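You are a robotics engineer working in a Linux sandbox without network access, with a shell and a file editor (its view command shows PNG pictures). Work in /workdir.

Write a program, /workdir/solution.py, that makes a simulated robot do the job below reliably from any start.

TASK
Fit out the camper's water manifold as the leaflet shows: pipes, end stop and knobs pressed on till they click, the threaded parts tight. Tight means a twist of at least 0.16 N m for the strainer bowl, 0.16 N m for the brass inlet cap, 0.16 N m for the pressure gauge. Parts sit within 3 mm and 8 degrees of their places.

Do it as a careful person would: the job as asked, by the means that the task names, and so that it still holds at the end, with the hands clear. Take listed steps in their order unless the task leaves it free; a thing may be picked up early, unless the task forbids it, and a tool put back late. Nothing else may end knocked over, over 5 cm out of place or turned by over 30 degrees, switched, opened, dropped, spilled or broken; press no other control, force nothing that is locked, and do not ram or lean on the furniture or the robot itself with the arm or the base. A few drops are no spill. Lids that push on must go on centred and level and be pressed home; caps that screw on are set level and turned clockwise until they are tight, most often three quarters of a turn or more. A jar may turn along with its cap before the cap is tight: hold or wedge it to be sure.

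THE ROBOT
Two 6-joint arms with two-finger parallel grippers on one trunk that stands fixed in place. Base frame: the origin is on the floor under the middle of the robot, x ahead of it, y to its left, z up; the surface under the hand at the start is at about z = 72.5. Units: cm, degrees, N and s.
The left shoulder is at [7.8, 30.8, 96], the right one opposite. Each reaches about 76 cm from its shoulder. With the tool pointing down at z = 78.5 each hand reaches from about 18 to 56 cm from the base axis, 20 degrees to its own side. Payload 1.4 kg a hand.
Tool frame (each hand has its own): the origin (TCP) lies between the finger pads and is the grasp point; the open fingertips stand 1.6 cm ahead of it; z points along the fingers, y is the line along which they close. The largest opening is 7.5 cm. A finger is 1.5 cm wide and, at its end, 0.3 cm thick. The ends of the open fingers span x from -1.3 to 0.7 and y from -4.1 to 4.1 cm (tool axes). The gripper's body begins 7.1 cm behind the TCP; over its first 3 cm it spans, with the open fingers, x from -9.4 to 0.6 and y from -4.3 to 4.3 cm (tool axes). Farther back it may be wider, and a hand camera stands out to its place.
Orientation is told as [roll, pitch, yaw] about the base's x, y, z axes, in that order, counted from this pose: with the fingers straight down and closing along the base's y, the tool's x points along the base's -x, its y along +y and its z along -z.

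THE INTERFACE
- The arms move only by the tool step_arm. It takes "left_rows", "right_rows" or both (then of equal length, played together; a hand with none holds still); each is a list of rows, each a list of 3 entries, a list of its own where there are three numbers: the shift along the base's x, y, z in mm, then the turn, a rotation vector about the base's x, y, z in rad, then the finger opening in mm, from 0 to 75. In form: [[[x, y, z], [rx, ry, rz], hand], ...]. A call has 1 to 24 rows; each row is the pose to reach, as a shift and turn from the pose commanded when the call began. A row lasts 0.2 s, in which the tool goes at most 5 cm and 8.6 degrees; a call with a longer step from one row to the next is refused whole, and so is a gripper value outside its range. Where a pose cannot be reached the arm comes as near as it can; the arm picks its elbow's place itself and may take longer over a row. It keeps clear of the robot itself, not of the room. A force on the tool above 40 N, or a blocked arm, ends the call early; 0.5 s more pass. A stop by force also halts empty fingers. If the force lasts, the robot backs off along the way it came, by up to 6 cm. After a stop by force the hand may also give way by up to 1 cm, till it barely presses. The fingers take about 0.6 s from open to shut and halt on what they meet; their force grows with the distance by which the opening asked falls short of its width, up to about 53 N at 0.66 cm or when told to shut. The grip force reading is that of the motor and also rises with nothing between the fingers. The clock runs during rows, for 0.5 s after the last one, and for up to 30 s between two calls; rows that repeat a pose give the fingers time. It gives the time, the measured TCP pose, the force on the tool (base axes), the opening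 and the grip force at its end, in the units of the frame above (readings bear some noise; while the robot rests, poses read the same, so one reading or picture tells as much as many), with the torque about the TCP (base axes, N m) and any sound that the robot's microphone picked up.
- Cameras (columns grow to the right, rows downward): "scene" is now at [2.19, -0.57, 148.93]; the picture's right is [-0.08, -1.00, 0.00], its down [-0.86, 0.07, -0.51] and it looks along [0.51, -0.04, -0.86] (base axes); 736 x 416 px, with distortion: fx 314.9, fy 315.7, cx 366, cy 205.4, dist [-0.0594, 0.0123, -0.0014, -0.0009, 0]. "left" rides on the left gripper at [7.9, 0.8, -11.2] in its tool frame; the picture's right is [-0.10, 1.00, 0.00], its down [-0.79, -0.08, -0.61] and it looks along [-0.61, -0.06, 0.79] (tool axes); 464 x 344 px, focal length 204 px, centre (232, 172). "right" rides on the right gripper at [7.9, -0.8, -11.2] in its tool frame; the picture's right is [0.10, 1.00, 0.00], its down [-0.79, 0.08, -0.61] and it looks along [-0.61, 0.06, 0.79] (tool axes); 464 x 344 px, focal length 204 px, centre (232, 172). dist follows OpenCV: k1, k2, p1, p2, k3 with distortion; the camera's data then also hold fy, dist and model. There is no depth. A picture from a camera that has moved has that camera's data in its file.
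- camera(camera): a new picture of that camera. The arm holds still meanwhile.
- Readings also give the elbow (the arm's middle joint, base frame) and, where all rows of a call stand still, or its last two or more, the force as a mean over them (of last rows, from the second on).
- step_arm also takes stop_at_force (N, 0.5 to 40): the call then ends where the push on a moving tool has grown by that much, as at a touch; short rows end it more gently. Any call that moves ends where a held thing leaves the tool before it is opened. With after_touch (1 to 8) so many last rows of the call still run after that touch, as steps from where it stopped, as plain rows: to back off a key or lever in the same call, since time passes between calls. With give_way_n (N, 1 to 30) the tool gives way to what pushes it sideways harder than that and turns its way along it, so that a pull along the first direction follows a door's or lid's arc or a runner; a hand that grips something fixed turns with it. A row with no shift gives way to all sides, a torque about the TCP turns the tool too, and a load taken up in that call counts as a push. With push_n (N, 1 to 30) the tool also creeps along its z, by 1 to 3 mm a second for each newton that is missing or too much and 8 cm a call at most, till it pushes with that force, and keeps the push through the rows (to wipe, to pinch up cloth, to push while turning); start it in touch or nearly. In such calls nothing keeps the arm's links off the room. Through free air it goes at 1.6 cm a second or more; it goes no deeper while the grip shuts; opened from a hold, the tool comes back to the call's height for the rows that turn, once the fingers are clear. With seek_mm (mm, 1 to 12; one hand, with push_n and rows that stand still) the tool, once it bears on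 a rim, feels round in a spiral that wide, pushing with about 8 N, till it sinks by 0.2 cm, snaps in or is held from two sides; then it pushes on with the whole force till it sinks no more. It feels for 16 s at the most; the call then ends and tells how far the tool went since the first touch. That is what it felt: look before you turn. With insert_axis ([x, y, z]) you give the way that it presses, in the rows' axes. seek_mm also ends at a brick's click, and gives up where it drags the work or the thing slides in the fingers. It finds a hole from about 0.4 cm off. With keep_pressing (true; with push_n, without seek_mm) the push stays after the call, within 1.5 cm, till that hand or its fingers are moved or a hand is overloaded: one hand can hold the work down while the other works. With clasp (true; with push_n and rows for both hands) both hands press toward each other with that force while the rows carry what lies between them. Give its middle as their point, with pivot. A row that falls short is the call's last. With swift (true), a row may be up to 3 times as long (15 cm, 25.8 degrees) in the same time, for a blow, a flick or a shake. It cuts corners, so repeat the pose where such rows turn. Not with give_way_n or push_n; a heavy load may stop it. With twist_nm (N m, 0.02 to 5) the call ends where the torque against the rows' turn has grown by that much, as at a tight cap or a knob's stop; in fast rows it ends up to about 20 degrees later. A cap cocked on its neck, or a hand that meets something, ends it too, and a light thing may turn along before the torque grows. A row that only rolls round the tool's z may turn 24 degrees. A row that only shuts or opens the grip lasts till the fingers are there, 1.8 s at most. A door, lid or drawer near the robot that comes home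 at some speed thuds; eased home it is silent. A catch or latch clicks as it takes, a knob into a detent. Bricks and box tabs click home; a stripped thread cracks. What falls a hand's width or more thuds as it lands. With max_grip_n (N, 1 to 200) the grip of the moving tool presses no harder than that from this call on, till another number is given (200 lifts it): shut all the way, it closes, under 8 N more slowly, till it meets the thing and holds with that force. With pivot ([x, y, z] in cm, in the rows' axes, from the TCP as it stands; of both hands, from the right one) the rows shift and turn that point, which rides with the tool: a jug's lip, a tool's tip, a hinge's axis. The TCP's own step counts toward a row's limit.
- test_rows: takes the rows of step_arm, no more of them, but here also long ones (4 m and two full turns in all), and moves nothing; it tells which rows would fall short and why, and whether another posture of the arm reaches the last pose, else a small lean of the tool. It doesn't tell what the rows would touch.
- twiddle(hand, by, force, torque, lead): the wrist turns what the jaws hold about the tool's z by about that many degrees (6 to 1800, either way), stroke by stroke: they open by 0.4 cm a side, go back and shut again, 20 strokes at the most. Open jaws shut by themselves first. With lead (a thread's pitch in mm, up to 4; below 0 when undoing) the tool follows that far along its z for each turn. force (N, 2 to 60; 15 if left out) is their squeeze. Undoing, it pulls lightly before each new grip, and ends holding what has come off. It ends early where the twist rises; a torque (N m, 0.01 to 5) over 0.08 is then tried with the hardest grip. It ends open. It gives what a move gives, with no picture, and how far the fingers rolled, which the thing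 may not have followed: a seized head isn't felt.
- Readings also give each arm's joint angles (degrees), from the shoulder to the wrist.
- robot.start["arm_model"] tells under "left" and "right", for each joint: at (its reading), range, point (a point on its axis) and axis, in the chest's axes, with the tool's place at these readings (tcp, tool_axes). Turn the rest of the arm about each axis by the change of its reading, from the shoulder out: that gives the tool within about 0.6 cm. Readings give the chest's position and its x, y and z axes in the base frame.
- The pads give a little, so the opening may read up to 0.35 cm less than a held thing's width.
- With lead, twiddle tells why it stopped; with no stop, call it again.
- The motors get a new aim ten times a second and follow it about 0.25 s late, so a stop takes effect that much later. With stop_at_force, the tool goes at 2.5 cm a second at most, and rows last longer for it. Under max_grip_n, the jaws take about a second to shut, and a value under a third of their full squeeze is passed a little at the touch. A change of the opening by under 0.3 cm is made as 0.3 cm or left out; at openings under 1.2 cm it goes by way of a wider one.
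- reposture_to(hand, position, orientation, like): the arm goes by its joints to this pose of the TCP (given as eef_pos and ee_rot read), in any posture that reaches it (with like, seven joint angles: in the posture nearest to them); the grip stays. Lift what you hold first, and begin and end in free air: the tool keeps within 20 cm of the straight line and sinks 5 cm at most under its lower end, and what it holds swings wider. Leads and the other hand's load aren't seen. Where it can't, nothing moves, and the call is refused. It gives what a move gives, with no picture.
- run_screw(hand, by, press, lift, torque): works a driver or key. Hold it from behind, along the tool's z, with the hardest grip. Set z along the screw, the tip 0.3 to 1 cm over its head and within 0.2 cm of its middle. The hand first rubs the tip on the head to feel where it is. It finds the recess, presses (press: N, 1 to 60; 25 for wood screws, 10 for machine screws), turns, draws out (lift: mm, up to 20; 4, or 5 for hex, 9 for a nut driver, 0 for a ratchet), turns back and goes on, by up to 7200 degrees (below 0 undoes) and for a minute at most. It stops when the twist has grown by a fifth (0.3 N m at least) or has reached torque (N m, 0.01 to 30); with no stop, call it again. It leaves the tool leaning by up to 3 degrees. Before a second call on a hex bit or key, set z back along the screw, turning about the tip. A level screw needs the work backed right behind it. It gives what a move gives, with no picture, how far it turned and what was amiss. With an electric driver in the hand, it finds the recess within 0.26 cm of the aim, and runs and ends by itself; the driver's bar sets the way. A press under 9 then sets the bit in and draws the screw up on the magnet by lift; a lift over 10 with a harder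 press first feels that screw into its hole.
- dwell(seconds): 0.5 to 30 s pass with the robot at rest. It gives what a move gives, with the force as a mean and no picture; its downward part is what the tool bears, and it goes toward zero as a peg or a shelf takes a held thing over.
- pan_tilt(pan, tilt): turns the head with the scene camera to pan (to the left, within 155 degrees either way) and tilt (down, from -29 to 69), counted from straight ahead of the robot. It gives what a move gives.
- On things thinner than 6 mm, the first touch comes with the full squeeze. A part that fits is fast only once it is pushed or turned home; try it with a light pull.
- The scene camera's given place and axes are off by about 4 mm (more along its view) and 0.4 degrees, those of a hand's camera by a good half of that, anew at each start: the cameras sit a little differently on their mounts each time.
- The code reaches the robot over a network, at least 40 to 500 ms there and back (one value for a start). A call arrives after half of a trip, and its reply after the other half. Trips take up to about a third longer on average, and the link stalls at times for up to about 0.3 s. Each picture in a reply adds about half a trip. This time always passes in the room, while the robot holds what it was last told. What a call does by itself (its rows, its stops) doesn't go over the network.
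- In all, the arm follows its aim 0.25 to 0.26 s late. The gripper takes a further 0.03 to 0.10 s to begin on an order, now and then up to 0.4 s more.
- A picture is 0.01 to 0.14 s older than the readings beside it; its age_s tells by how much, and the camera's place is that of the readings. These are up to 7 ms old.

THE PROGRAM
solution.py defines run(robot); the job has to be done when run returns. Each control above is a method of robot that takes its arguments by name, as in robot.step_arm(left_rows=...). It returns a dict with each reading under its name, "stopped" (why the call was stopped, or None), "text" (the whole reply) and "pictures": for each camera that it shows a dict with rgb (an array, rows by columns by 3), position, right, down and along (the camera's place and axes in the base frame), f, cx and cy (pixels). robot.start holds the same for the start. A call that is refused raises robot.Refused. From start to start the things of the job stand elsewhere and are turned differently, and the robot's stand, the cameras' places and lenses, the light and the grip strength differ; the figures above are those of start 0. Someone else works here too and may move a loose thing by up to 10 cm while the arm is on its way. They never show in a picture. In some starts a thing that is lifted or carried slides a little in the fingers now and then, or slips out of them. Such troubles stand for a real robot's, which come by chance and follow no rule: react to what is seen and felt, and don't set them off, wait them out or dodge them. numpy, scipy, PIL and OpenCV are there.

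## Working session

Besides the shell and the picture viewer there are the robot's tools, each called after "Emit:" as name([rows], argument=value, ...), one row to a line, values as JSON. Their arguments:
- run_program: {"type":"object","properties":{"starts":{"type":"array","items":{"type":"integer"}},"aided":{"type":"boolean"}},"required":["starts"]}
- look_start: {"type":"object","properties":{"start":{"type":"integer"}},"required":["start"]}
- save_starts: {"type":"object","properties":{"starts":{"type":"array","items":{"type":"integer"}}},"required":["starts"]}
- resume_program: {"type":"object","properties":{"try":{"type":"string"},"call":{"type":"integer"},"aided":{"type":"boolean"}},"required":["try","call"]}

Start 0 reads:
time_s: 0.0
left_eef_pos: [28.98, 41.89, 97.85]
left_ee_rot: [0.6, 0.3, 0.2]
left_contact_force: [0.0, -1.0, -0.5]
left_moment: [0.01, 0.02, -0.01]
left_width: 7.5
left_grasp_force: 0.0
left_joint angles: [-23.2, 5.8, 0.0, 98.9, 75.3, 90.6, -23.0]
left_elbow: [10.28, 31.82, 122.28]
right_eef_pos: [35.85, -23.1, 95.4]
right_ee_rot: [0.4, -0.2, 0.1]
right_contact_force: [-0.7, 0.4, 0.2]
right_moment: [-0.01, 0.03, -0.01]
right_width: 7.5
right_grasp_force: 0.0
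right_joint angles: [11.3, 17.0, 0.0, 91.0, 71.8, 89.6, 11.2]
right_elbow: [15.5, -28.12, 121.28]
chest position: [-0.01, 0.01, 96.0]
chest axes: [[1.0, -0.0004, 0.0], [0.0004, 1.0, 0.0], [0.0, 0.0, 1.0]]
head pan, tilt: [-4.8, 59.3]
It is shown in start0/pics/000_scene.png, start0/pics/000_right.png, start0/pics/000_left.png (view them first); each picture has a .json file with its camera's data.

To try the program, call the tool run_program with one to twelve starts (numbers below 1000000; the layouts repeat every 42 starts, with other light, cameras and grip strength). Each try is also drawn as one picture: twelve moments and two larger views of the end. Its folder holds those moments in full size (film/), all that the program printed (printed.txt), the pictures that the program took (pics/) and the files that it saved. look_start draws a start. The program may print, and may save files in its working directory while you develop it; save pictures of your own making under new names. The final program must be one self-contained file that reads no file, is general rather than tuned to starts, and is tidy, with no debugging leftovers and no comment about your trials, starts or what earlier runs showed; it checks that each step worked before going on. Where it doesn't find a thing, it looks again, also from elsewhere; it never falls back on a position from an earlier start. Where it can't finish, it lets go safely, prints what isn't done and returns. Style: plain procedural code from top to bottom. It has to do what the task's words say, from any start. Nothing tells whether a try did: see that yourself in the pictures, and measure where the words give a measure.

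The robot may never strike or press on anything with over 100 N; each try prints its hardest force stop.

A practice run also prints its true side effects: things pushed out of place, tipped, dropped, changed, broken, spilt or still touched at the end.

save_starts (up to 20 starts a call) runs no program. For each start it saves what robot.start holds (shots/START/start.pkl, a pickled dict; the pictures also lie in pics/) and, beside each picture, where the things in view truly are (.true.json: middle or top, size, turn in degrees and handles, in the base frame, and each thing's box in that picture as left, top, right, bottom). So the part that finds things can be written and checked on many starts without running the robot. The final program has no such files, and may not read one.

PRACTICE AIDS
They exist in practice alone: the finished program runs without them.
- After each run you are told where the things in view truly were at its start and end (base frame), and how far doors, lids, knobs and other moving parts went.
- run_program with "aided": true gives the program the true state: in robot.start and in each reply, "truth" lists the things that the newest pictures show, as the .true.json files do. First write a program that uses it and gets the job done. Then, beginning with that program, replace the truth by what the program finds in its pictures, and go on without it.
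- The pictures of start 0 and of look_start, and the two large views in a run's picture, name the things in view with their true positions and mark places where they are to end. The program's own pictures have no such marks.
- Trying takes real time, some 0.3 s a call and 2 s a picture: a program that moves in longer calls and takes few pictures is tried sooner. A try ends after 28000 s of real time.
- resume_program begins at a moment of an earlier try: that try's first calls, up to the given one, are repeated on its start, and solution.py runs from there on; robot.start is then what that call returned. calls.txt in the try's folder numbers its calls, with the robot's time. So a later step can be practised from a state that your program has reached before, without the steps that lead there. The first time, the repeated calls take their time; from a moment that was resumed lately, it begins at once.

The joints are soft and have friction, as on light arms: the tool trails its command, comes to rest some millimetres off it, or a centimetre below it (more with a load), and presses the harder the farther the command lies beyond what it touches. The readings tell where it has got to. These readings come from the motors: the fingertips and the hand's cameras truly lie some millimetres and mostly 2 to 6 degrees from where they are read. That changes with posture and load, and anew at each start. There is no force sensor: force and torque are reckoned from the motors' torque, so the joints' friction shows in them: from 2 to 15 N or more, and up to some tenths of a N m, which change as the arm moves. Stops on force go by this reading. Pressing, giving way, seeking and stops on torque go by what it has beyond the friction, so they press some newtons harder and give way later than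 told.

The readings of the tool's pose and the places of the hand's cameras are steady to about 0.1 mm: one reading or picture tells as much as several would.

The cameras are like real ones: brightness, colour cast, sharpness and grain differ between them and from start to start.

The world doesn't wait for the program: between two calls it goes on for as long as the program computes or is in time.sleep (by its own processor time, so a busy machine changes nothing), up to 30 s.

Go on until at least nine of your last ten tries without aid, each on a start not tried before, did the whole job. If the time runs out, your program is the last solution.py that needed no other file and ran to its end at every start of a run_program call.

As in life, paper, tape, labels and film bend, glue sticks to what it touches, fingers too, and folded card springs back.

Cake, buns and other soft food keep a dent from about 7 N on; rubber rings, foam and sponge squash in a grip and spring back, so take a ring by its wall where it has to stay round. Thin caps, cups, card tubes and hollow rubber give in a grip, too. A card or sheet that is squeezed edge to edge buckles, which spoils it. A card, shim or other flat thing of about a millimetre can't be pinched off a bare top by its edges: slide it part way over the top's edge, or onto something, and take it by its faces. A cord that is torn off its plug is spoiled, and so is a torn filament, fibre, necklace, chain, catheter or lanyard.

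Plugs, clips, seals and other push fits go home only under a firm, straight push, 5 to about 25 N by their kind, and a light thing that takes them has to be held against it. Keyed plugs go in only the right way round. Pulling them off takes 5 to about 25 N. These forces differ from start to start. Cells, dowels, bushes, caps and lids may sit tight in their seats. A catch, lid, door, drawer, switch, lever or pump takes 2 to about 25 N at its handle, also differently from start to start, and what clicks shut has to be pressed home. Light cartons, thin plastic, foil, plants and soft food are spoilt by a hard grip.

```bash
cd /workdir; ls -laR . | head -50; cat start0/pics/*.json; nproc; free -g; python3 -V; pip list 2>/dev/null
```

```text
.:
total 16
drwxr-xr-x  4 agent agent 4096 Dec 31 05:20 .
drwxr-xr-x 22 root  root  4096 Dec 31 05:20 ..
drwxr-xr-x  2 agent agent 4096 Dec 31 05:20 pics
drwxr-xr-x  3 agent agent 4096 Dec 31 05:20 start0

./pics:
total 8
drwxr-xr-x 2 agent agent 4096 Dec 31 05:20 .
drwxr-xr-x 4 agent agent 4096 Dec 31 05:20 ..

./start0:
total 12
drwxr-xr-x 3 agent agent 4096 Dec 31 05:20 .
drwxr-xr-x 4 agent agent 4096 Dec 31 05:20 ..
drwxr-xr-x 2 agent agent 4096 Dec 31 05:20 pics

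./start0/pics:
total 900
drwxr-xr-x 2 agent agent   4096 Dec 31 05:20 .
drwxr-xr-x 3 agent agent   4096 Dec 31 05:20 ..
-rw-r--r-- 1 agent agent    196 Jan  1  1970 000_left.json
-rw-r--r-- 1 agent agent 234655 Jan  1  1970 000_left.png
-rw-r--r-- 1 agent agent    196 Jan  1  1970 000_right.json
-rw-r--r-- 1 agent agent 254745 Jan  1  1970 000_right.png
-rw-r--r-- 1 agent agent    273 Jan  1  1970 000_scene.json
-rw-r--r-- 1 agent agent 404742 Jan  1  1970 000_scene.png
{"position": [21.09, 42.5, 109.04], "right": [0.0959, 0.9954, 0.0099], "down": [0.7899, -0.0822, 0.6078], "along": [0.6057, -0.0505, -0.7941], "f": 203.7, "cx": 232.0, "cy": 172.0, "age_s": 0.023}{"position": [27.8, -24.03, 106.59], "right": [-0.0972, 0.9952, 0.0071], "down": [0.7851, 0.0723, 0.6151], "along": [0.6116, 0.0654, -0.7884], "f": 203.7, "cx": 232.0, "cy": 172.0, "age_s": 0.034}{"position": [2.19, -0.57, 148.93], "right": [-0.0835, -0.9965, 0.0], "down": [-0.857, 0.0718, -0.5104], "along": [0.5086, -0.0426, -0.86], "f": 314.9, "cx": 366.0, "cy": 205.4, "fy": 315.7, "dist": [-0.0594, 0.0123, -0.0014, -0.0009, 0], "model": "radial", "age_s": 0.018}2
               total        used        free      shared  buff/cache   available
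Mem:               3           0           3           0           0           3
Swap:              0           0           0
Python 3.13.15
```

View /workdir/start0/pics/000_scene.png

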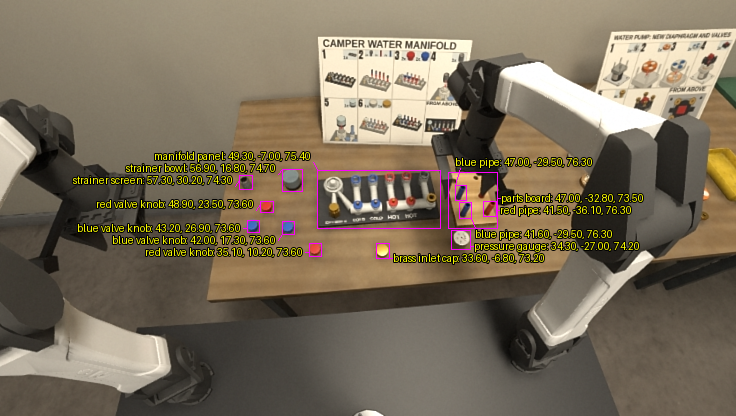

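View /workdir/start0/pics/000_right.png

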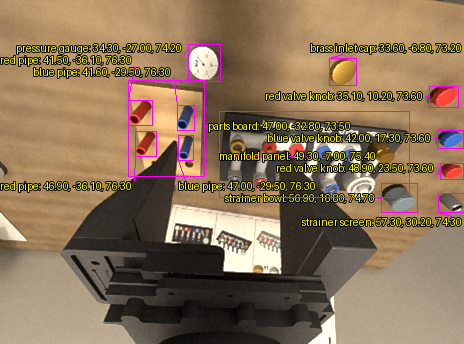

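View /workdir/start0/pics/000_left.png

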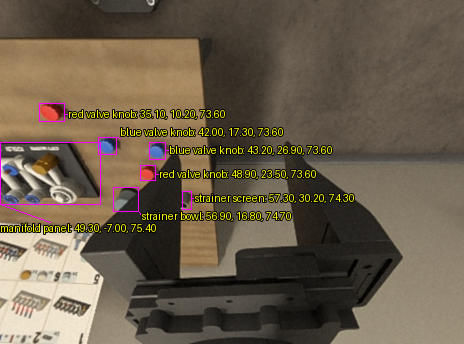

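Emit:
save_starts(starts=[0,1,2,3,4,5,6,7,8,9,10,11,12,13,14,15,16,17,18,19])

```text
shots/0: start.pkl, pics/000_scene.true.json, pics/000_right.true.json, pics/000_left.true.json
shots/1: start.pkl, pics/000_scene.true.json, pics/000_right.true.json, pics/000_left.true.json
shots/2: start.pkl, pics/000_scene.true.json, pics/000_right.true.json, pics/000_left.true.json
shots/3: start.pkl, pics/000_scene.true.json, pics/000_right.true.json, pics/000_left.true.json
shots/4: start.pkl, pics/000_scene.true.json, pics/000_right.true.json, pics/000_left.true.json
shots/5: start.pkl, pics/000_scene.true.json, pics/000_right.true.json, pics/000_left.true.json
shots/6: start.pkl, pics/000_scene.true.json, pics/000_right.true.json, pics/000_left.true.json
shots/7: start.pkl, pics/000_scene.true.json, pics/000_right.true.json, pics/000_left.true.json
shots/8: start.pkl, pics/000_scene.true.json, pics/000_right.true.json, pics/000_left.true.json
shots/9: start.pkl, pics/000_scene.true.json, pics/000_right.true.json, pics/000_left.true.json
shots/10: start.pkl, pics/000_scene.true.json, pics/000_right.true.json, pics/000_left.true.json
shots/11: start.pkl, pics/000_scene.true.json, pics/000_right.true.json, pics/000_left.true.json
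shots/12: start.pkl, pics/000_scene.true.json, pics/000_right.true.json, pics/000_left.true.json
shots/13: start.pkl, pics/000_scene.true.json, pics/000_right.true.json, pics/000_left.true.json
shots/14: start.pkl, pics/000_scene.true.json, pics/000_right.true.json, pics/000_left.true.json
shots/15: start.pkl, pics/000_scene.true.json, pics/000_right.true.json, pics/000_left.true.json
shots/16: start.pkl, pics/000_scene.true.json, pics/000_right.true.json, pics/000_left.true.json
shots/17: start.pkl, pics/000_scene.true.json, pics/000_right.true.json, pics/000_left.true.json
shots/18: start.pkl, pics/000_scene.true.json, pics/000_right.true.json, pics/000_left.true.json
shots/19: start.pkl, pics/000_scene.true.json, pics/000_right.true.json, pics/000_left.true.json
```

Emit:
look_start(start=1)

```text
time_s: 0.0
left_eef_pos: [30.99, 12.14, 99.59]
left_ee_rot: [-0.5, 0.0, -0.3]
left_contact_force: [0.3, -0.1, 0.1]
left_moment: [-0.02, 0.0, 0.01]
left_width: 7.5
left_grasp_force: 0.1
left_joint angles: [31.1, 15.7, 0.0, 83.0, 81.0, 89.6, 30.8]
left_elbow: [13.81, 25.3, 121.41]
right_eef_pos: [27.26, -45.32, 95.19]
right_ee_rot: [-0.5, 0.1, -0.3]
right_contact_force: [-0.8, 0.8, 0.0]
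right_moment: [-0.03, 0.03, 0.01]
right_width: 7.5
right_grasp_force: 0.1
right_joint angles: [-30.6, 6.1, 0.0, 104.6, 69.1, 90.5, -30.3]
right_elbow: [10.11, -32.41, 122.29]
chest position: [0.01, 0.0, 96.0]
chest axes: [[1.0, -0.0004, 0.0], [0.0004, 1.0, 0.0], [0.0, 0.0, 1.0]]
head pan, tilt: [4.1, 57.6]
pictures: runs/002_start1/pics/000_scene.png, runs/002_start1/pics/000_right.png, runs/002_start1/pics/000_left.png
```

```bash
cd /workdir; cat shots/0/pics/000_scene.true.json; echo; cat shots/1/pics/000_scene.true.json; echo; python3 -c "
import pickle
d=pickle.load(open('shots/0/start.pkl','rb'))
for k,v in d.items():
    if k=='pictures':
        for c,p in v.items(): print(c,{a:(b if a!='rgb' else b.shape) for a,b in p.items()})
    else: print(k,repr(v))
"; python3 -c "import cv2,scipy,numpy,PIL;print(cv2.__version__,scipy.__version__,numpy.__version__)"; python3 -c "help('modules')" 2>/dev/null | head -120; which gcc g++ cc
```

```text
{"time_s": 0.0, "things": [{"name": "strainer screen", "centre": [57.3, 30.2, 74.3], "size": [2.6, 2.6, 3.6], "yaw": -94.0, "tilt": 0, "foot_top_z": [72.5, 76.1], "box": [239, 175, 252, 189]}, {"name": "blue pipe", "centre": [41.6, -29.5, 76.3], "size": [1.6, 1.6, 6.5], "yaw": -91.0, "tilt": 0, "foot_top_z": [73.1, 79.6], "box": [459, 202, 471, 218]}, {"name": "blue valve knob", "centre": [42.0, 17.3, 73.6], "size": [3.0, 3.0, 2.2], "yaw": 163.0, "tilt": 0, "foot_top_z": [72.5, 74.7], "box": [282, 221, 294, 234]}, {"name": "blue pipe", "centre": [47.0, -29.5, 76.3], "size": [1.6, 1.6, 6.5], "yaw": -91.0, "tilt": 0, "foot_top_z": [73.1, 79.6], "box": [455, 185, 466, 200]}, {"name": "blue valve knob", "centre": [43.2, 26.9, 73.6], "size": [3.0, 3.0, 2.2], "yaw": -168.0, "tilt": 0, "foot_top_z": [72.5, 74.7], "box": [247, 220, 259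, 232]}, {"name": "red pipe", "centre": [41.5, -36.1, 76.3], "size": [1.6, 1.6, 6.5], "yaw": -91.0, "tilt": 0, "foot_top_z": [73.1, 79.6], "box": [483, 201, 496, 216]}, {"name": "red valve knob", "centre": [35.1, 10.2, 73.6], "size": [3.0, 3.0, 2.2], "yaw": 39.0, "tilt": 0, "foot_top_z": [72.5, 74.7], "box": [309, 243, 321, 256]}, {"name": "red pipe", "centre": [46.9, -36.1, 76.3], "size": [1.6, 1.6, 6.5], "yaw": -91.0, "tilt": 0, "foot_top_z": [73.1, 79.6]}, {"name": "red valve knob", "centre": [48.9, 23.5, 73.6], "size": [3.0, 3.0, 2.2], "yaw": -159.0, "tilt": 0, "foot_top_z": [72.5, 74.7], "box": [260, 201, 273, 212]}, {"name": "strainer bowl", "centre": [56.9, 16.8, 74.7], "size": [4.9, 4.9, 4.4], "yaw": -18.0, "tilt": 0, "foot_top_z": [72.5, 76.9], "box": [282, 169, 302, 191]}, {"name": "brass inlet cap", "centre": [33.6, -6.8, 73.2], "size": [3.3, 3.3, 1.5], "yaw": -131.0, "tilt": 0, "foot_top_z": [72.5, 74.0], "box": [376, 243, 389, 258]}, {"name": "pressure gauge", "centre": [34.3, -27.0, 74.2], "size": [4.2, 4.2, 3.5], "yaw": 2.0, "tilt": 0, "foot_top_z": [72.5, 76.0], "box": [451, 230, 470, 249]}, {"name": "parts board", "centre": [47.0, -32.8, 73.5], "size": [11.0, 17.0, 2.0], "yaw": -91.0, "tilt": 0, "foot_top_z": [72.5, 74.5], "box": [448, 172, 497, 228]}, {"name": "manifold panel", "centre": [49.3, -7.0, 75.4], "size": [33.0, 15.3, 5.8], "yaw": -90.0, "tilt": 0, "foot_top_z": [72.5, 78.3], "box": [317, 170, 440, 228]}]}
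{"time_s": 0.0, "things": [{"name": "blue pipe", "centre": [44.6, -21.1, 76.3], "size": [1.6, 1.6, 6.5], "yaw": -123.0, "tilt": 0, "foot_top_z": [73.1, 79.6], "box": [450, 214, 461, 228]}, {"name": "blue valve knob", "centre": [40.0, 27.8, 73.6], "size": [3.0, 3.0, 2.2], "yaw": 172.0, "tilt": 0, "foot_top_z": [72.5, 74.7], "box": [274, 226, 285, 236]}, {"name": "blue pipe", "centre": [49.1, -24.0, 76.3], "size": [1.6, 1.6, 6.5], "yaw": -123.0, "tilt": 0, "foot_top_z": [73.1, 79.6], "box": [459, 201, 470, 215]}, {"name": "blue valve knob", "centre": [34.5, 31.9, 73.6], "size": [3.0, 3.0, 2.2], "yaw": -108.0, "tilt": 0, "foot_top_z": [72.5, 74.7], "box": [254, 241, 266, 253]}, {"name": "red pipe", "centre": [41.0, -26.6, 76.3], "size": [1.6, 1.6, 6.5], "yaw": -123.0, "tilt": 0, "foot_top_z": [73.1, 79.6], "box": [471, 227, 483, 241]}, {"name": "red pipe", "centre": [45.5, -29.5, 76.3], "size": [1.6, 1.6, 6.5], "yaw": -123.0, "tilt": 0, "foot_top_z": [73.1, 79.6], "box": [480, 213, 492, 227]}, {"name": "red valve knob", "centre": [50.9, 38.0, 73.6], "size": [3.0, 3.0, 2.2], "yaw": -120.0, "tilt": 0, "foot_top_z": [72.5, 74.7], "box": [249, 191, 260, 202]}, {"name": "end stop", "centre": [66.8, -9.7, 73.5], "size": [2.3, 2.3, 3.8], "yaw": -130.0, "tilt": 81, "foot_top_z": [71.9, 75.1], "box": [405, 161, 418, 168]}, {"name": "strainer bowl", "centre": [38.3, 18.7, 74.7], "size": [4.9, 4.9, 4.4], "yaw": -133.0, "tilt": 0, "foot_top_z": [72.5, 76.9], "box": [300, 226, 319, 248]}, {"name": "brass inlet cap", "centre": [61.7, -21.2, 73.2], "size": [3.3, 3.3, 1.5], "yaw": -159.0, "tilt": 0, "foot_top_z": [72.5, 74.0], "box": [443, 174, 454, 185]}, {"name": "pressure gauge", "centre": [41.6, -7.1, 74.2], "size": [4.2, 4.2, 3.5], "yaw": -78.0, "tilt": 0, "foot_top_z": [72.5, 76.0],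 "box": [396, 223, 412, 240]}, {"name": "pump head", "centre": [42.5, -60.0, 75.0], "size": [10.3, 7.8, 5.0], "yaw": -90.0, "tilt": 0, "foot_top_z": [72.5, 77.5], "box": [570, 225, 612, 256]}, {"name": "parts board", "centre": [47.3, -26.8, 73.5], "size": [11.0, 17.0, 2.0], "yaw": -123.0, "tilt": 0, "foot_top_z": [72.5, 74.5], "box": [440, 190, 501, 254]}, {"name": "manifold panel", "centre": [54.4, 3.0, 75.4], "size": [33.0, 15.3, 5.8], "yaw": -90.0, "tilt": 0, "foot_top_z": [72.5, 78.3], "box": [312, 171, 426, 220]}, {"name": "furred valve plate", "centre": [54.5, -61.0, 73.1], "size": [5.8, 5.8, 1.2], "yaw": -90.0, "tilt": 0, "foot_top_z": [72.5, 73.7], "box": [568, 197, 585, 216]}]}
stopped None
text 'time_s: 0.0\nleft_eef_pos: [28.98, 41.89, 97.85]\nleft_ee_rot: [0.6, 0.3, 0.2]\nleft_contact_force: [0.0, -1.0, -0.5]\nleft_moment: [0.01, 0.02, -0.01]\nleft_width: 7.5\nleft_grasp_force: 0.0\nleft_joint angles: [-23.2, 5.8, 0.0, 98.9, 75.3, 90.6, -23.0]\nleft_elbow: [10.28, 31.82, 122.28]\nright_eef_pos: [35.85, -23.1, 95.4]\nright_ee_rot: [0.4, -0.2, 0.1]\nright_contact_force: [-0.7, 0.4, 0.2]\nright_moment: [-0.01, 0.03, -0.01]\nright_width: 7.5\nright_grasp_force: 0.0\nright_joint angles: [11.3, 17.0, 0.0, 91.0, 71.8, 89.6, 11.2]\nright_elbow: [15.5, -28.12, 121.28]\nchest position: [-0.01, 0.01, 96.0]\nchest axes: [[1.0, -0.0004, 0.0], [0.0004, 1.0, 0.0], [0.0, 0.0, 1.0]]\nhead pan, tilt: [-4.8, 59.3]'
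time_s 0.0
left_eef_pos [28.98, 41.89, 97.85]
left_ee_rot [0.6, 0.3, 0.2]
left_contact_force [0.0, -1.0, -0.5]
left_moment [0.01, 0.02, -0.01]
left_width 7.5
left_grasp_force 0.0
left_joint angles [-23.2, 5.8, 0.0, 98.9, 75.3, 90.6, -23.0]
left_elbow [10.28, 31.82, 122.28]
right_eef_pos [35.85, -23.1, 95.4]
right_ee_rot [0.4, -0.2, 0.1]
right_contact_force [-0.7, 0.4, 0.2]
right_moment [-0.01, 0.03, -0.01]
right_width 7.5
right_grasp_force 0.0
right_joint angles [11.3, 17.0, 0.0, 91.0, 71.8, 89.6, 11.2]
right_elbow [15.5, -28.12, 121.28]
chest position [-0.01, 0.01, 96.0]
chest axes [[1.0, -0.0004, 0.0], [0.0004, 1.0, 0.0], [0.0, 0.0, 1.0]]
head pan, tilt [-4.8, 59.3]
scene {'position': array([  2.19,  -0.57, 148.93]), 'right': array([-0.0835, -0.9965,  0.    ]), 'down': array([-0.857 ,  0.0718, -0.5104]), 'along': array([ 0.5086, -0.0426, -0.86  ]), 'f': 314.9, 'cx': 366.0, 'cy': 205.4, 'fy': 315.7, 'dist': array([-0.0594,  0.0123, -0.0014, -0.0009,  0.    ]), 'model': 'radial', 'age_s': 0.018, 'rgb': (416, 736, 3)}
right {'position': array([ 27.8 , -24.03, 106.59]), 'right': array([-0.0972,  0.9952,  0.0071]), 'down': array([0.7851, 0.0723, 0.6151]), 'along': array([ 0.6116,  0.0654, -0.7884]), 'f': 203.7, 'cx': 232.0, 'cy': 172.0, 'age_s': 0.034, 'rgb': (344, 464, 3)}
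left {'position': array([ 21.09,  42.5 , 109.04]), 'right': array([0.0959, 0.9954, 0.0099]), 'down': array([ 0.7899, -0.0822,  0.6078]), 'along': array([ 0.6057, -0.0505, -0.7941]), 'f': 203.7, 'cx': 232.0, 'cy': 172.0, 'age_s': 0.023, 'rgb': (344, 464, 3)}
arm_model {'left': {'at': [-23.15, 5.76, 0.0, 98.94, 75.34, 90.65, -22.95], 'range': [[-148.0, 173.0], [-88.0, 118.0], [0.0, 0.0], [2.0, 175.0], [-88.0, 88.0], [2.0, 178.0], [-118.0, 118.0]], 'point': [[6.0, 30.0, -4.09], [7.84, 30.78, 0.0], [7.84, 30.78, 0.0], [10.28, 31.83, 26.27], [33.47, 41.74, 25.85], [37.09, 43.29, 18.45], [33.44, 41.78, 14.92]], 'axis': [[0.0, 0.0, -1.0], [-0.3931, 0.9195, 0.0], [0.0, 0.0, 0.0], [-0.3931, 0.9195, 0.0], [-0.3931, 0.9195, 0.0], [0.9195, 0.3931, -0.0008], [0.0052, -0.0101, 0.9999]], 'slides': [False, False, False, False, False, False, False], 'tcp': [28.97, 41.89, 1.85], 'tool_axes': [[-1.0, -0.0034, 0.0051], [-0.0034, 0.9999, 0.0101], [-0.0052, 0.0101, -0.9999]]}, 'right': {'at': [11.25, 16.95, 0.0, 90.97, 71.85, 89.64, 11.17], 'range': [[-148.0, 173.0], [-88.0, 118.0], [0.0, 0.0], [2.0, 175.0], [-88.0, 88.0], [2.0, 178.0], [-118.0, 118.0]], 'point': [[6.0, -30.0, -4.09], [7.96, -29.61, 0.0], [7.96, -29.61, 0.0], [15.51, -28.11, 25.25], [40.19, -23.2, 23.42], [44.09, -22.42, 16.04], [40.22, -23.17, 12.49]], 'axis': [[0.0, 0.0, 1.0], [-0.1951, 0.9808, 0.0], [0.0, 0.0, 0.0], [-0.1951, 0.9808, 0.0], [-0.1951, 0.9808, 0.0], [-0.9808, -0.1951, -0.004], [0.0026, 0.007, -1.0]], 'slides': [False, False, False, False, False, False, False], 'tcp': [35.86, -23.08, -0.62], 'tool_axes': [[-1.0, -0.0015, -0.0027], [-0.0016, 1.0, 0.007], [0.0026, 0.007, -1.0]]}}
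4.12.0 1.16.1 2.3.5

Please wait a moment while I gather a list of all available modules...

OpenGL              _stat               fcntl               readline
PIL                 _statistics         filecmp             reprlib
__future__          _string             fileinput           resource
__hello__           _strptime           fnmatch             rlcompleter
__phello__          _struct             fractions           robot_link
_abc                _suggestions        fsspec              runpy
_aix_support        _symtable           ftplib              sched
_android_support    _sysconfig          functools           scipy
_apple_support      _sysconfigdata__linux_x86_64-linux-gnu gc                  secrets
_ast                _testbuffer         genericpath         select
_asyncio            _testcapi           getopt              selectors
_bisect             _testclinic         getpass             shelve
_blake2             _testclinic_limited gettext             shlex
_bz2                _testexternalinspection glfw                shutil
_codecs             _testimportmultiple glob                signal
_codecs_cn          _testinternalcapi   graphlib            site
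_codecs_hk          _testlimitedcapi    grp                 smtplib
_codecs_iso2022     _testmultiphase     gzip                socket
_codecs_jp          _testsinglephase    hashlib             socketserver
_codecs_kr          _thread             heapq               sqlite3
_codecs_tw          _threading_local    hmac                sre_compile
_collections        _tokenize           html                sre_constants
_collections_abc    _tracemalloc        http                sre_parse
_colorize           _typing             idlelib             ssl
_compat_pickle      _uuid               imaplib             stat
_compression        _warnings           importlib           statistics
_contextvars        _weakref            importlib_resources string
_csv                _weakrefset         inspect             stringprep
_ctypes             _xxtestfuzz         io                  struct
_ctypes_test        _zoneinfo           ipaddress           subprocess
_curses             abc                 itertools           symtable
_curses_panel       absl                json                sys
_datetime           antigravity         keyword             sysconfig
_dbm                argparse            linecache           syslog
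_decimal            array               locale              tabnanny
_elementtree        ast                 logging             tarfile
_functools          asyncio             lzma                tempfile
_gdbm               atexit              mailbox             termios
_hashlib            base64              marshal             test
_heapq              bdb                 math                textwrap
_imp                binascii            mimetypes           this
_interpchannels     bisect              mmap                threading
_interpqueues       builtins            modulefinder        time
_interpreters       bz2                 mujoco              timeit
_io                 cProfile            multiprocessing     tkinter
_ios_support        calendar            netrc               token
_json               cmath               ntpath              tokenize
_locale             cmd                 nturl2path          tomllib
_lsprof             code                numbers             trace
_lzma               codecs              numpy               traceback
_markupbase         codeop              opcode              tracemalloc
_md5                collections         operator            tty
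_multibytecodec     colorsys            optparse            turtle
_multiprocessing    compileall          os                  turtledemo
_opcode             concurrent          pathlib             types
_opcode_metadata    configparser        pdb                 typing
_operator           contextlib          pickle              typing_extensions
_osx_support        contextvars         pickletools         unicodedata
_pickle             copy                pkgutil             unittest
_posixshmem         copyreg             platform            urllib
_posixsubprocess    csv                 plistlib            uuid
_py_abc             ctypes              poplib              venv
_pydatetime         curses              posix               warnings
_pydecimal          cv2                 posixpath           wave
_pyio               dataclasses         pprint              weakref
_pylong             datetime            profile             webbrowser
_pyrepl             dbm                 pstats              wsgiref
_queue              decimal             pty                 xml
_random             difflib             pwd                 xmlrpc
_sha1               dis                 py_compile          xxlimited
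_sha2               doctest             pyclbr              xxlimited_35
_sha3               email               pydoc               xxsubtype
_signal             encodings           pydoc_data          zipapp
_sitebuiltins       ensurepip           pyexpat             zipfile
_socket             enum                queue               zipimport
_sqlite3            errno               quopri              zipp
_sre                etils               random              zlib
_ssl                faulthandler        re                  zoneinfo

Enter any module name to get more help.  Or, type "modules spam" to search
for modules whose name or summary contain the string "spam".
which: no gcc in (/usr/local/sbin:/usr/local/bin:/usr/sbin:/usr/bin:/sbin:/bin)
which: no g++ in (/usr/local/sbin:/usr/local/bin:/usr/sbin:/usr/bin:/sbin:/bin)
which: no cc in (/usr/local/sbin:/usr/local/bin:/usr/sbin:/usr/bin:/sbin:/bin)
```

View /workdir/runs/002_start1/pics/000_scene.png

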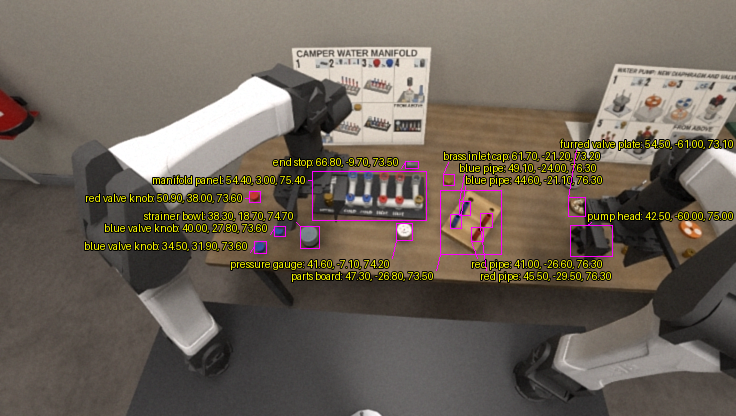

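Emit:
save_starts(starts=[20,21,22,23,24,25,26,27,28,29,30,31,32,33,34,35,36,37,38,39])

```text
shots/20: start.pkl, pics/000_scene.true.json, pics/000_right.true.json, pics/000_left.true.json
shots/21: start.pkl, pics/000_scene.true.json, pics/000_right.true.json, pics/000_left.true.json
shots/22: start.pkl, pics/000_scene.true.json, pics/000_right.true.json, pics/000_left.true.json
shots/23: start.pkl, pics/000_scene.true.json, pics/000_right.true.json, pics/000_left.true.json
shots/24: start.pkl, pics/000_scene.true.json, pics/000_right.true.json, pics/000_left.true.json
shots/25: start.pkl, pics/000_scene.true.json, pics/000_right.true.json, pics/000_left.true.json
shots/26: start.pkl, pics/000_scene.true.json, pics/000_right.true.json, pics/000_left.true.json
shots/27: start.pkl, pics/000_scene.true.json, pics/000_right.true.json, pics/000_left.true.json
shots/28: start.pkl, pics/000_scene.true.json, pics/000_right.true.json, pics/000_left.true.json
shots/29: start.pkl, pics/000_scene.true.json, pics/000_right.true.json, pics/000_left.true.json
shots/30: start.pkl, pics/000_scene.true.json, pics/000_right.true.json, pics/000_left.true.json
shots/31: start.pkl, pics/000_scene.true.json, pics/000_right.true.json, pics/000_left.true.json
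shots/32: start.pkl, pics/000_scene.true.json, pics/000_right.true.json, pics/000_left.true.json
shots/33: start.pkl, pics/000_scene.true.json, pics/000_right.true.json, pics/000_left.true.json
shots/34: start.pkl, pics/000_scene.true.json, pics/000_right.true.json, pics/000_left.true.json
shots/35: start.pkl, pics/000_scene.true.json, pics/000_right.true.json, pics/000_left.true.json
shots/36: start.pkl, pics/000_scene.true.json, pics/000_right.true.json, pics/000_left.true.json
shots/37: start.pkl, pics/000_scene.true.json, pics/000_right.true.json, pics/000_left.true.json
shots/38: start.pkl, pics/000_scene.true.json, pics/000_right.true.json, pics/000_left.true.json
shots/39: start.pkl, pics/000_scene.true.json, pics/000_right.true.json, pics/000_left.true.json
```

```bash
cd /workdir; cat > tab.py <<'E'
import json,glob,collections,sys
D=collections.defaultdict(list)
for s in range(40):
    seen={}
    for f in glob.glob(f'shots/{s}/pics/*.true.json'):
        for t in json.load(open(f))['things']:
            seen[(t['name'],tuple(t.get('centre',t.get('top',[]))))]=t
    for k,t in seen.items(): D[t['name']].append((s,t))
for n,l in D.items():
    print(n,len(l), l[0][1]['size'], set(k for s,t in l for k in t))
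for n in ['manifold panel','parts board','end stop','strainer screen','pressure gauge','strainer bowl','brass inlet cap']:
    print(n)
    print('; '.join(f"{s}:{t['centre']} y{t['yaw']:.0f} t{t['tilt']}" for s,t in D[n]))
E
python3 tab.py
```

```text
strainer screen 39 [2.6, 2.6, 3.6] {'foot_top_z', 'box', 'name', 'size', 'centre', 'tilt', 'yaw'}
blue pipe 79 [1.6, 1.6, 6.5] {'foot_top_z', 'box', 'name', 'size', 'centre', 'tilt', 'yaw'}
blue valve knob 77 [3.0, 3.0, 2.2] {'foot_top_z', 'box', 'name', 'size', 'centre', 'tilt', 'yaw'}
red pipe 80 [1.6, 1.6, 6.5] {'foot_top_z', 'box', 'name', 'size', 'centre', 'tilt', 'yaw'}
red valve knob 77 [3.0, 3.0, 2.2] {'foot_top_z', 'box', 'name', 'size', 'centre', 'tilt', 'yaw'}
strainer bowl 39 [4.9, 4.9, 4.4] {'foot_top_z', 'box', 'name', 'size', 'centre', 'tilt', 'yaw'}
brass inlet cap 39 [3.3, 3.3, 1.5] {'foot_top_z', 'box', 'name', 'size', 'centre', 'tilt', 'yaw'}
pressure gauge 40 [4.2, 4.2, 3.5] {'foot_top_z', 'box', 'name', 'size', 'centre', 'tilt', 'yaw'}
parts board 25 [11.0, 17.0, 2.0] {'foot_top_z', 'box', 'name', 'size', 'centre', 'tilt', 'yaw'}
manifold panel 36 [33.0, 15.3, 5.8] {'foot_top_z', 'box', 'name', 'size', 'centre', 'tilt', 'yaw'}
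end stop 37 [2.3, 2.3, 3.8] {'foot_top_z', 'box', 'name', 'size', 'centre', 'tilt', 'yaw'}
pump head 25 [10.3, 7.8, 5.0] {'foot_top_z', 'name', 'size', 'centre', 'tilt', 'yaw'}
furred valve plate 20 [5.8, 5.8, 1.2] {'foot_top_z', 'box', 'name', 'size', 'centre', 'tilt', 'yaw'}
pump motor 2 [15.0, 11.0, 12.6] {'foot_top_z', 'name', 'size', 'centre', 'tilt', 'yaw'}
torn diaphragm 1 [5.8, 5.8, 1.0] {'foot_top_z', 'name', 'size', 'centre', 'tilt', 'yaw'}
manifold panel
0:[49.3, -7.0, 75.4] y-90 t0; 1:[54.4, 3.0, 75.4] y-90 t0; 3:[49.4, 3.0, 75.4] y-90 t0; 4:[54.4, 3.0, 75.4] y-90 t0; 5:[49.4, 8.0, 75.4] y-90 t0; 6:[59.4, 13.0, 75.4] y-90 t0; 7:[49.4, 3.0, 75.4] y-90 t0; 8:[54.3, -2.0, 75.4] y-90 t0; 9:[54.4, 13.0, 75.4] y-90 t0; 10:[54.3, -7.0, 75.4] y-90 t0; 11:[54.4, 8.0, 75.4] y-90 t0; 12:[49.4, 8.0, 75.4] y-90 t0; 13:[59.4, 3.0, 75.4] y-90 t0; 15:[49.4, 3.0, 75.4] y-90 t0; 16:[54.3, -2.0, 75.4] y-90 t0; 17:[49.3, -2.0, 75.4] y-90 t0; 18:[54.4, 13.0, 75.4] y-90 t0; 19:[49.4, 3.0, 75.4] y-90 t0; 20:[49.3, -7.0, 75.4] y-90 t0; 21:[49.4, 3.0, 75.4] y-90 t0; 22:[49.4, 3.0, 75.4] y-90 t0; 23:[49.4, 13.0, 75.4] y-90 t0; 24:[54.3, -2.0, 75.4] y-90 t0; 25:[49.4, 8.0, 75.4] y-90 t0; 26:[49.3, -2.0, 75.4] y-90 t0; 27:[49.3, -2.0, 75.4] y-90 t0; 28:[49.4, 3.0, 75.4] y-90 t0; 29:[49.4, 13.0, 75.4] y-90 t0; 30:[49.4, 3.0, 75.4] y-90 t0; 31:[49.4, 13.0, 75.4] y-90 t0; 32:[49.3, -2.0, 75.4] y-90 t0; 35:[54.4, 13.0, 75.4] y-90 t0; 36:[49.4, 3.0, 75.4] y-90 t0; 37:[54.3, -7.0, 75.4] y-90 t0; 38:[49.4, 3.0, 75.4] y-90 t0; 39:[49.4, 3.0, 75.4] y-90 t0
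parts board
0:[47.0, -32.8, 73.5] y-91 t0; 1:[47.3, -26.8, 73.5] y-123 t0; 2:[48.7, -26.0, 73.5] y-100 t0; 3:[46.9, -25.4, 73.5] y-75 t0; 4:[46.3, -27.0, 73.5] y-96 t0; 6:[57.5, -14.5, 73.5] y-79 t0; 7:[46.8, -28.1, 73.5] y-80 t0; 8:[45.5, -30.6, 73.5] y-93 t0; 10:[53.6, -35.7, 73.5] y-85 t0; 12:[55.6, -18.1, 73.5] y-96 t0; 13:[54.3, -26.2, 73.5] y-88 t0; 15:[55.9, -24.5, 73.5] y-88 t0; 16:[46.9, -30.8, 73.5] y-89 t0; 19:[45.8, -28.9, 73.5] y-102 t0; 20:[48.5, -34.5, 73.5] y-90 t0; 22:[39.5, -24.5, 73.5] y-80 t0; 24:[45.4, -33.2, 73.5] y-112 t0; 27:[40.5, -31.5, 73.5] y-77 t0; 30:[41.8, -26.6, 73.5] y-110 t0; 32:[48.3, -26.9, 73.5] y-88 t0; 33:[51.6, -28.9, 73.5] y-102 t0; 36:[48.5, -24.5, 73.5] y-90 t0; 37:[46.4, -35.7, 73.5] y-76 t0; 38:[48.1, -23.0, 73.5] y-90 t0; 39:[50.4, -26.4, 73.5] y-52 t0
end stop
1:[66.8, -9.7, 73.5] y-130 t81; 2:[64.0, -26.6, 73.5] y1 t81; 3:[61.3, 9.3, 73.5] y-92 t81; 4:[68.7, -3.6, 73.5] y67 t81; 5:[60.6, -3.9, 73.5] y14 t81; 6:[51.6, -27.7, 73.5] y-66 t81; 7:[69.3, -20.6, 73.5] y114 t81; 8:[66.2, -16.5, 73.5] y-156 t81; 9:[60.7, -28.3, 73.5] y170 t81; 10:[67.1, -23.4, 73.6] y-33 t81; 11:[65.6, 0.7, 73.5] y122 t81; 12:[70.2, -17.4, 73.5] y-97 t81; 13:[69.9, -18.8, 73.6] y-45 t81; 14:[46.1, -36.0, 73.5] y-177 t81; 15:[61.9, 7.8, 73.6] y114 t81; 16:[72.1, -30.0, 73.5] y-66 t81; 17:[63.1, -10.6, 73.5] y128 t81; 18:[74.9, -22.6, 73.5] y-28 t81; 19:[61.5, -30.8, 73.5] y47 t81; 20:[55.1, -27.5, 73.6] y175 t81; 21:[60.8, -28.9, 73.5] y126 t81; 22:[63.4, 0.0, 73.5] y173 t81; 23:[64.2, -2.7, 73.5] y128 t81; 24:[66.6, -4.6, 73.5] y-102 t81; 25:[62.4, 6.7, 73.5] y-80 t81; 26:[69.2, -36.5, 73.6] y-57 t81; 27:[47.9, -23.5, 73.6] y159 t81; 28:[60.7, -21.1, 73.6] y150 t81; 29:[61.4, -3.4, 73.5] y11 t81; 31:[61.4, 1.3, 73.5] y77 t81; 32:[49.5, -43.1, 73.5]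 y153 t81; 33:[65.3, -31.4, 73.5] y-179 t81; 34:[66.9, 8.3, 73.5] y131 t81; 35:[56.3, -26.8, 73.5] y86 t81; 36:[48.0, -16.6, 73.5] y-162 t81; 38:[61.8, 10.8, 73.5] y-93 t81; 39:[63.4, -4.1, 73.6] y102 t81
strainer screen
0:[57.3, 30.2, 74.3] y-94 t0; 2:[57.7, 30.6, 74.3] y101 t0; 3:[64.1, 24.2, 74.3] y-42 t0; 4:[37.7, 22.9, 74.3] y-116 t0; 5:[28.1, 23.7, 74.3] y121 t0; 6:[46.7, 13.0, 74.3] y38 t0; 7:[35.3, 10.9, 74.3] y65 t0; 8:[67.4, 2.9, 74.3] y-111 t0; 9:[41.3, 14.7, 74.3] y-150 t0; 10:[49.2, 21.9, 74.3] y70 t0; 11:[35.5, 0.6, 74.3] y-22 t0; 12:[37.2, 5.9, 74.3] y179 t0; 13:[47.5, 38.5, 74.3] y132 t0; 14:[55.8, 38.2, 74.3] y-65 t0; 15:[51.9, 35.4, 74.3] y-178 t0; 16:[46.8, 29.8, 74.3] y111 t0; 17:[50.3, 26.6, 74.3] y-1 t0; 18:[47.7, 34.2, 74.3] y-114 t0; 19:[59.3, 37.2, 74.3] y86 t0; 20:[37.4, 3.1, 74.3] y73 t0; 21:[29.1, 27.3, 74.3] y-62 t0; 22:[31.1, 39.8, 74.3] y-57 t0; 23:[62.6, 9.7, 74.3] y31 t0; 24:[62.9, 27.0, 74.3] y-74 t0; 25:[51.2, 34.5, 74.3] y11 t0; 26:[39.8, 37.9, 74.3] y-100 t0; 27:[34.8, 32.7, 74.3] y-129 t0; 28:[55.5, 23.9, 74.3] y-12 t0; 29:[37.0, 17.6, 74.3] y143 t0; 30:[29.9, 29.1, 74.3] y-115 t0; 31:[34.2, 18.9, 74.3] y60 t0; 32:[61.6, 11.0, 74.3] y-138 t0; 33:[61.8, 35.0, 74.3] y-49 t0; 34:[42.1, 7.7, 74.3] y-161 t0; 35:[69.8, 24.8, 74.3] y36 t0; 36:[27.2, 18.9, 74.3] y-60 t0; 37:[54.5, 33.2, 74.3] y-33 t0; 38:[32.5, 8.7, 74.3] y-165 t0; 39:[41.7, 37.4, 74.3] y-138 t0
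pressure gauge
0:[34.3, -27.0, 74.2] y2 t0; 1:[41.6, -7.1, 74.2] y-78 t0; 2:[69.6, -9.3, 74.2] y-115 t0; 3:[36.7, -28.3, 74.1] y28 t46; 4:[39.3, 0.4, 74.2] y-152 t0; 5:[37.1, -9.8, 74.2] y-57 t0; 6:[38.9, -11.6, 74.2] y-156 t0; 7:[32.3, -8.3, 74.2] y-69 t0; 8:[69.1, -32.3, 74.2] y73 t0; 9:[49.9, -24.3, 74.2] y176 t0; 10:[49.0, -47.1, 74.2] y-130 t0; 11:[65.3, -24.1, 74.2] y92 t0; 12:[44.6, -21.8, 74.2] y156 t0; 13:[66.6, -36.9, 74.2] y42 t0; 14:[65.5, -27.9, 74.2] y161 t0; 15:[31.2, -30.2, 74.2] y128 t0; 16:[35.7, -13.9, 74.2] y136 t0; 17:[26.9, -33.5, 74.2] y-47 t0; 18:[38.2, -18.4, 74.2] y-19 t0; 19:[34.9, -24.4, 74.2] y112 t0; 20:[53.5, -44.4, 74.2] y92 t0; 21:[37.4, -1.2, 74.2] y111 t0; 22:[64.4, -16.5, 74.2] y-140 t0; 23:[43.7, -26.8, 74.2] y119 t0; 24:[66.9, -20.1, 74.2] y-38 t0; 25:[31.4, -4.1, 74.2] y-19 t0; 26:[36.6, -31.6, 74.2] y-14 t0; 27:[56.2, -39.4, 74.2] y123 t0; 28:[31.7, -24.3, 74.2] y-1 t0; 29:[36.3, 10.5, 74.2] y-176 t0; 30:[61.3, -23.2, 74.2] y-72 t0; 31:[29.3, -2.8, 74.2] y-126 t0; 32:[33.2, -19.0, 74.2] y-159 t0; 33:[44.1, -41.1, 74.2] y170 t0; 34:[36.9, -32.3, 74.2] y-135 t0; 35:[37.7, -1.2, 74.2] y-180 t0; 36:[50.9, -35.7, 74.2] y-38 t0; 37:[35.9, -42.9, 74.6] y115 t92; 38:[54.9, -33.0, 74.2] y-107 t0; 39:[36.4, -25.7, 74.2] y90 t0
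strainer bowl
0:[56.9, 16.8, 74.7] y-18 t0; 1:[38.3, 18.7, 74.7] y-133 t0; 2:[68.7, 38.1, 74.7] y156 t0; 3:[34.9, 16.9, 74.7] y144 t0; 4:[36.6, 13.3, 74.7] y-88 t0; 5:[46.7, 42.1, 74.7] y-33 t0; 6:[40.2, 29.6, 74.7] y30 t0; 7:[63.1, 16.8, 74.7] y75 t0; 8:[39.1, 33.7, 74.7] y-70 t0; 9:[58.2, 39.6, 74.7] y-50 t0; 10:[38.6, 8.9, 74.7] y55 t0; 11:[66.3, 45.0, 74.7] y-136 t0; 12:[58.3, 45.0, 74.7] y29 t0; 13:[42.6, -0.9, 74.7] y159 t0; 14:[44.0, 34.4, 74.7] y141 t0; 15:[62.5, 22.6, 74.7] y-22 t0; 16:[36.7, 14.3, 74.7] y134 t0; 17:[30.1, 1.7, 74.7] y-162 t0; 18:[55.4, 49.9, 74.7] y177 t0; 19:[54.7, 29.1, 74.7] y-108 t0; 20:[62.8, 16.1, 74.7] y-37 t0; 21:[63.7, 10.4, 74.7] y4 t0; 22:[35.0, 32.7, 74.7] y-7 t0; 23:[63.1, 31.2, 74.7] y9 t0; 24:[39.9, 4.1, 74.7] y-59 t0; 25:[31.3, 15.1, 74.7] y-65 t0; 26:[34.6, 6.6, 74.7] y131 t0; 27:[35.7, 18.5, 74.7] y-152 t0; 28:[61.2, 12.4, 74.7] y89 t0; 29:[36.2, 27.2, 74.7] y52 t0; 30:[58.3, 26.3, 74.7] y38 t0; 31:[67.6, 44.2, 74.7] y-64 t0; 32:[32.4, 36.3, 74.7] y158 t0; 33:[53.1, 28.6, 74.7] y0 t0; 34:[73.8, 29.6, 74.7] y-65 t0; 35:[35.6, 42.8, 74.7] y94 t0; 36:[35.2, 33.6, 74.7] y151 t0; 37:[37.5, 5.8, 74.7] y133 t0; 38:[55.4, 26.9, 74.7] y85 t0
brass inlet cap
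0:[33.6, -6.8, 73.2] y-131 t0; 1:[61.7, -21.2, 73.2] y-159 t0; 2:[42.7, -11.4, 73.2] y27 t0; 3:[35.0, 0.6, 73.2] y101 t0; 4:[33.3, 6.6, 73.2] y-160 t0; 5:[33.1, 17.6, 73.2] y45 t0; 6:[45.9, 3.5, 73.2] y49 t0; 7:[34.5, 3.1, 73.2] y101 t0; 8:[40.5, 7.2, 73.2] y-57 t0; 9:[38.0, 5.4, 73.2] y59 t0; 10:[35.6, -35.3, 73.2] y22 t0; 11:[33.5, -24.4, 73.2] y135 t0; 12:[31.6, -9.9, 73.2] y133 t0; 13:[59.3, -37.0, 73.2] y-100 t0; 14:[38.0, 16.8, 73.2] y64 t0; 15:[60.8, -35.3, 73.2] y136 t0; 17:[37.0, 0.0, 73.2] y51 t0; 18:[40.8, 10.7, 73.2] y-136 t0; 19:[36.7, -13.4, 73.2] y74 t0; 20:[37.5, -24.8, 73.2] y70 t0; 21:[34.2, -17.4, 73.2] y-22 t0; 22:[31.5, -37.5, 73.2] y-175 t0; 23:[30.2, 7.3, 73.2] y136 t0; 24:[36.0, -16.3, 73.2] y-41 t0; 25:[37.5, -14.5, 73.2] y138 t0; 26:[34.0, -15.5, 73.2] y169 t0; 27:[32.1, -11.9, 73.2] y-27 t0; 28:[29.4, -1.4, 73.2] y138 t0; 29:[38.8, -15.7, 73.2] y-18 t0; 30:[35.6, -11.6, 73.2] y90 t0; 31:[32.6, 7.0, 73.2] y-122 t0; 32:[31.3, 7.0, 73.2] y-131 t0; 33:[77.7, -32.1, 73.2] y-125 t0; 34:[37.6, 0.2, 73.2] y33 t0; 35:[36.5, 7.2, 73.2] y66 t0; 36:[72.5, -16.1, 73.2] y-45 t0; 37:[34.2, -3.9, 73.2] y77 t0; 38:[27.8, 3.2, 73.2] y128 t0; 39:[33.0, -9.5, 73.2] y52 t0
```

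```bash
cd /workdir; mkdir -p tmp; cat > crop.py <<'E'
import sys,cv2
f,x0,y0,x1,y1,s=sys.argv[1],*map(int,sys.argv[2:7])
im=cv2.imread(f)[y0:y1,x0:x1]
cv2.imwrite(sys.argv[7] if len(sys.argv)>7 else 'tmp/c.png',cv2.resize(im,None,fx=s,fy=s,interpolation=cv2.INTER_CUBIC))
E
ls shots/0/pics; python3 crop.py shots/0/pics/000_scene.png 230 20 520 270 4
python3 - <<'E'
import cv2,numpy as np
ims=[cv2.imread(f'/workdir/shots/{s}/pics/000_scene.png') for s in range(2,8)]
cv2.imwrite('/workdir/tmp/m.png',np.vstack([np.hstack(ims[i:i+2]) for i in (0,2,4)]))
E
```

```text
000_left.json
000_left.png
000_left.true.json
000_right.json
000_right.png
000_right.true.json
000_scene.json
000_scene.png
000_scene.true.json
```

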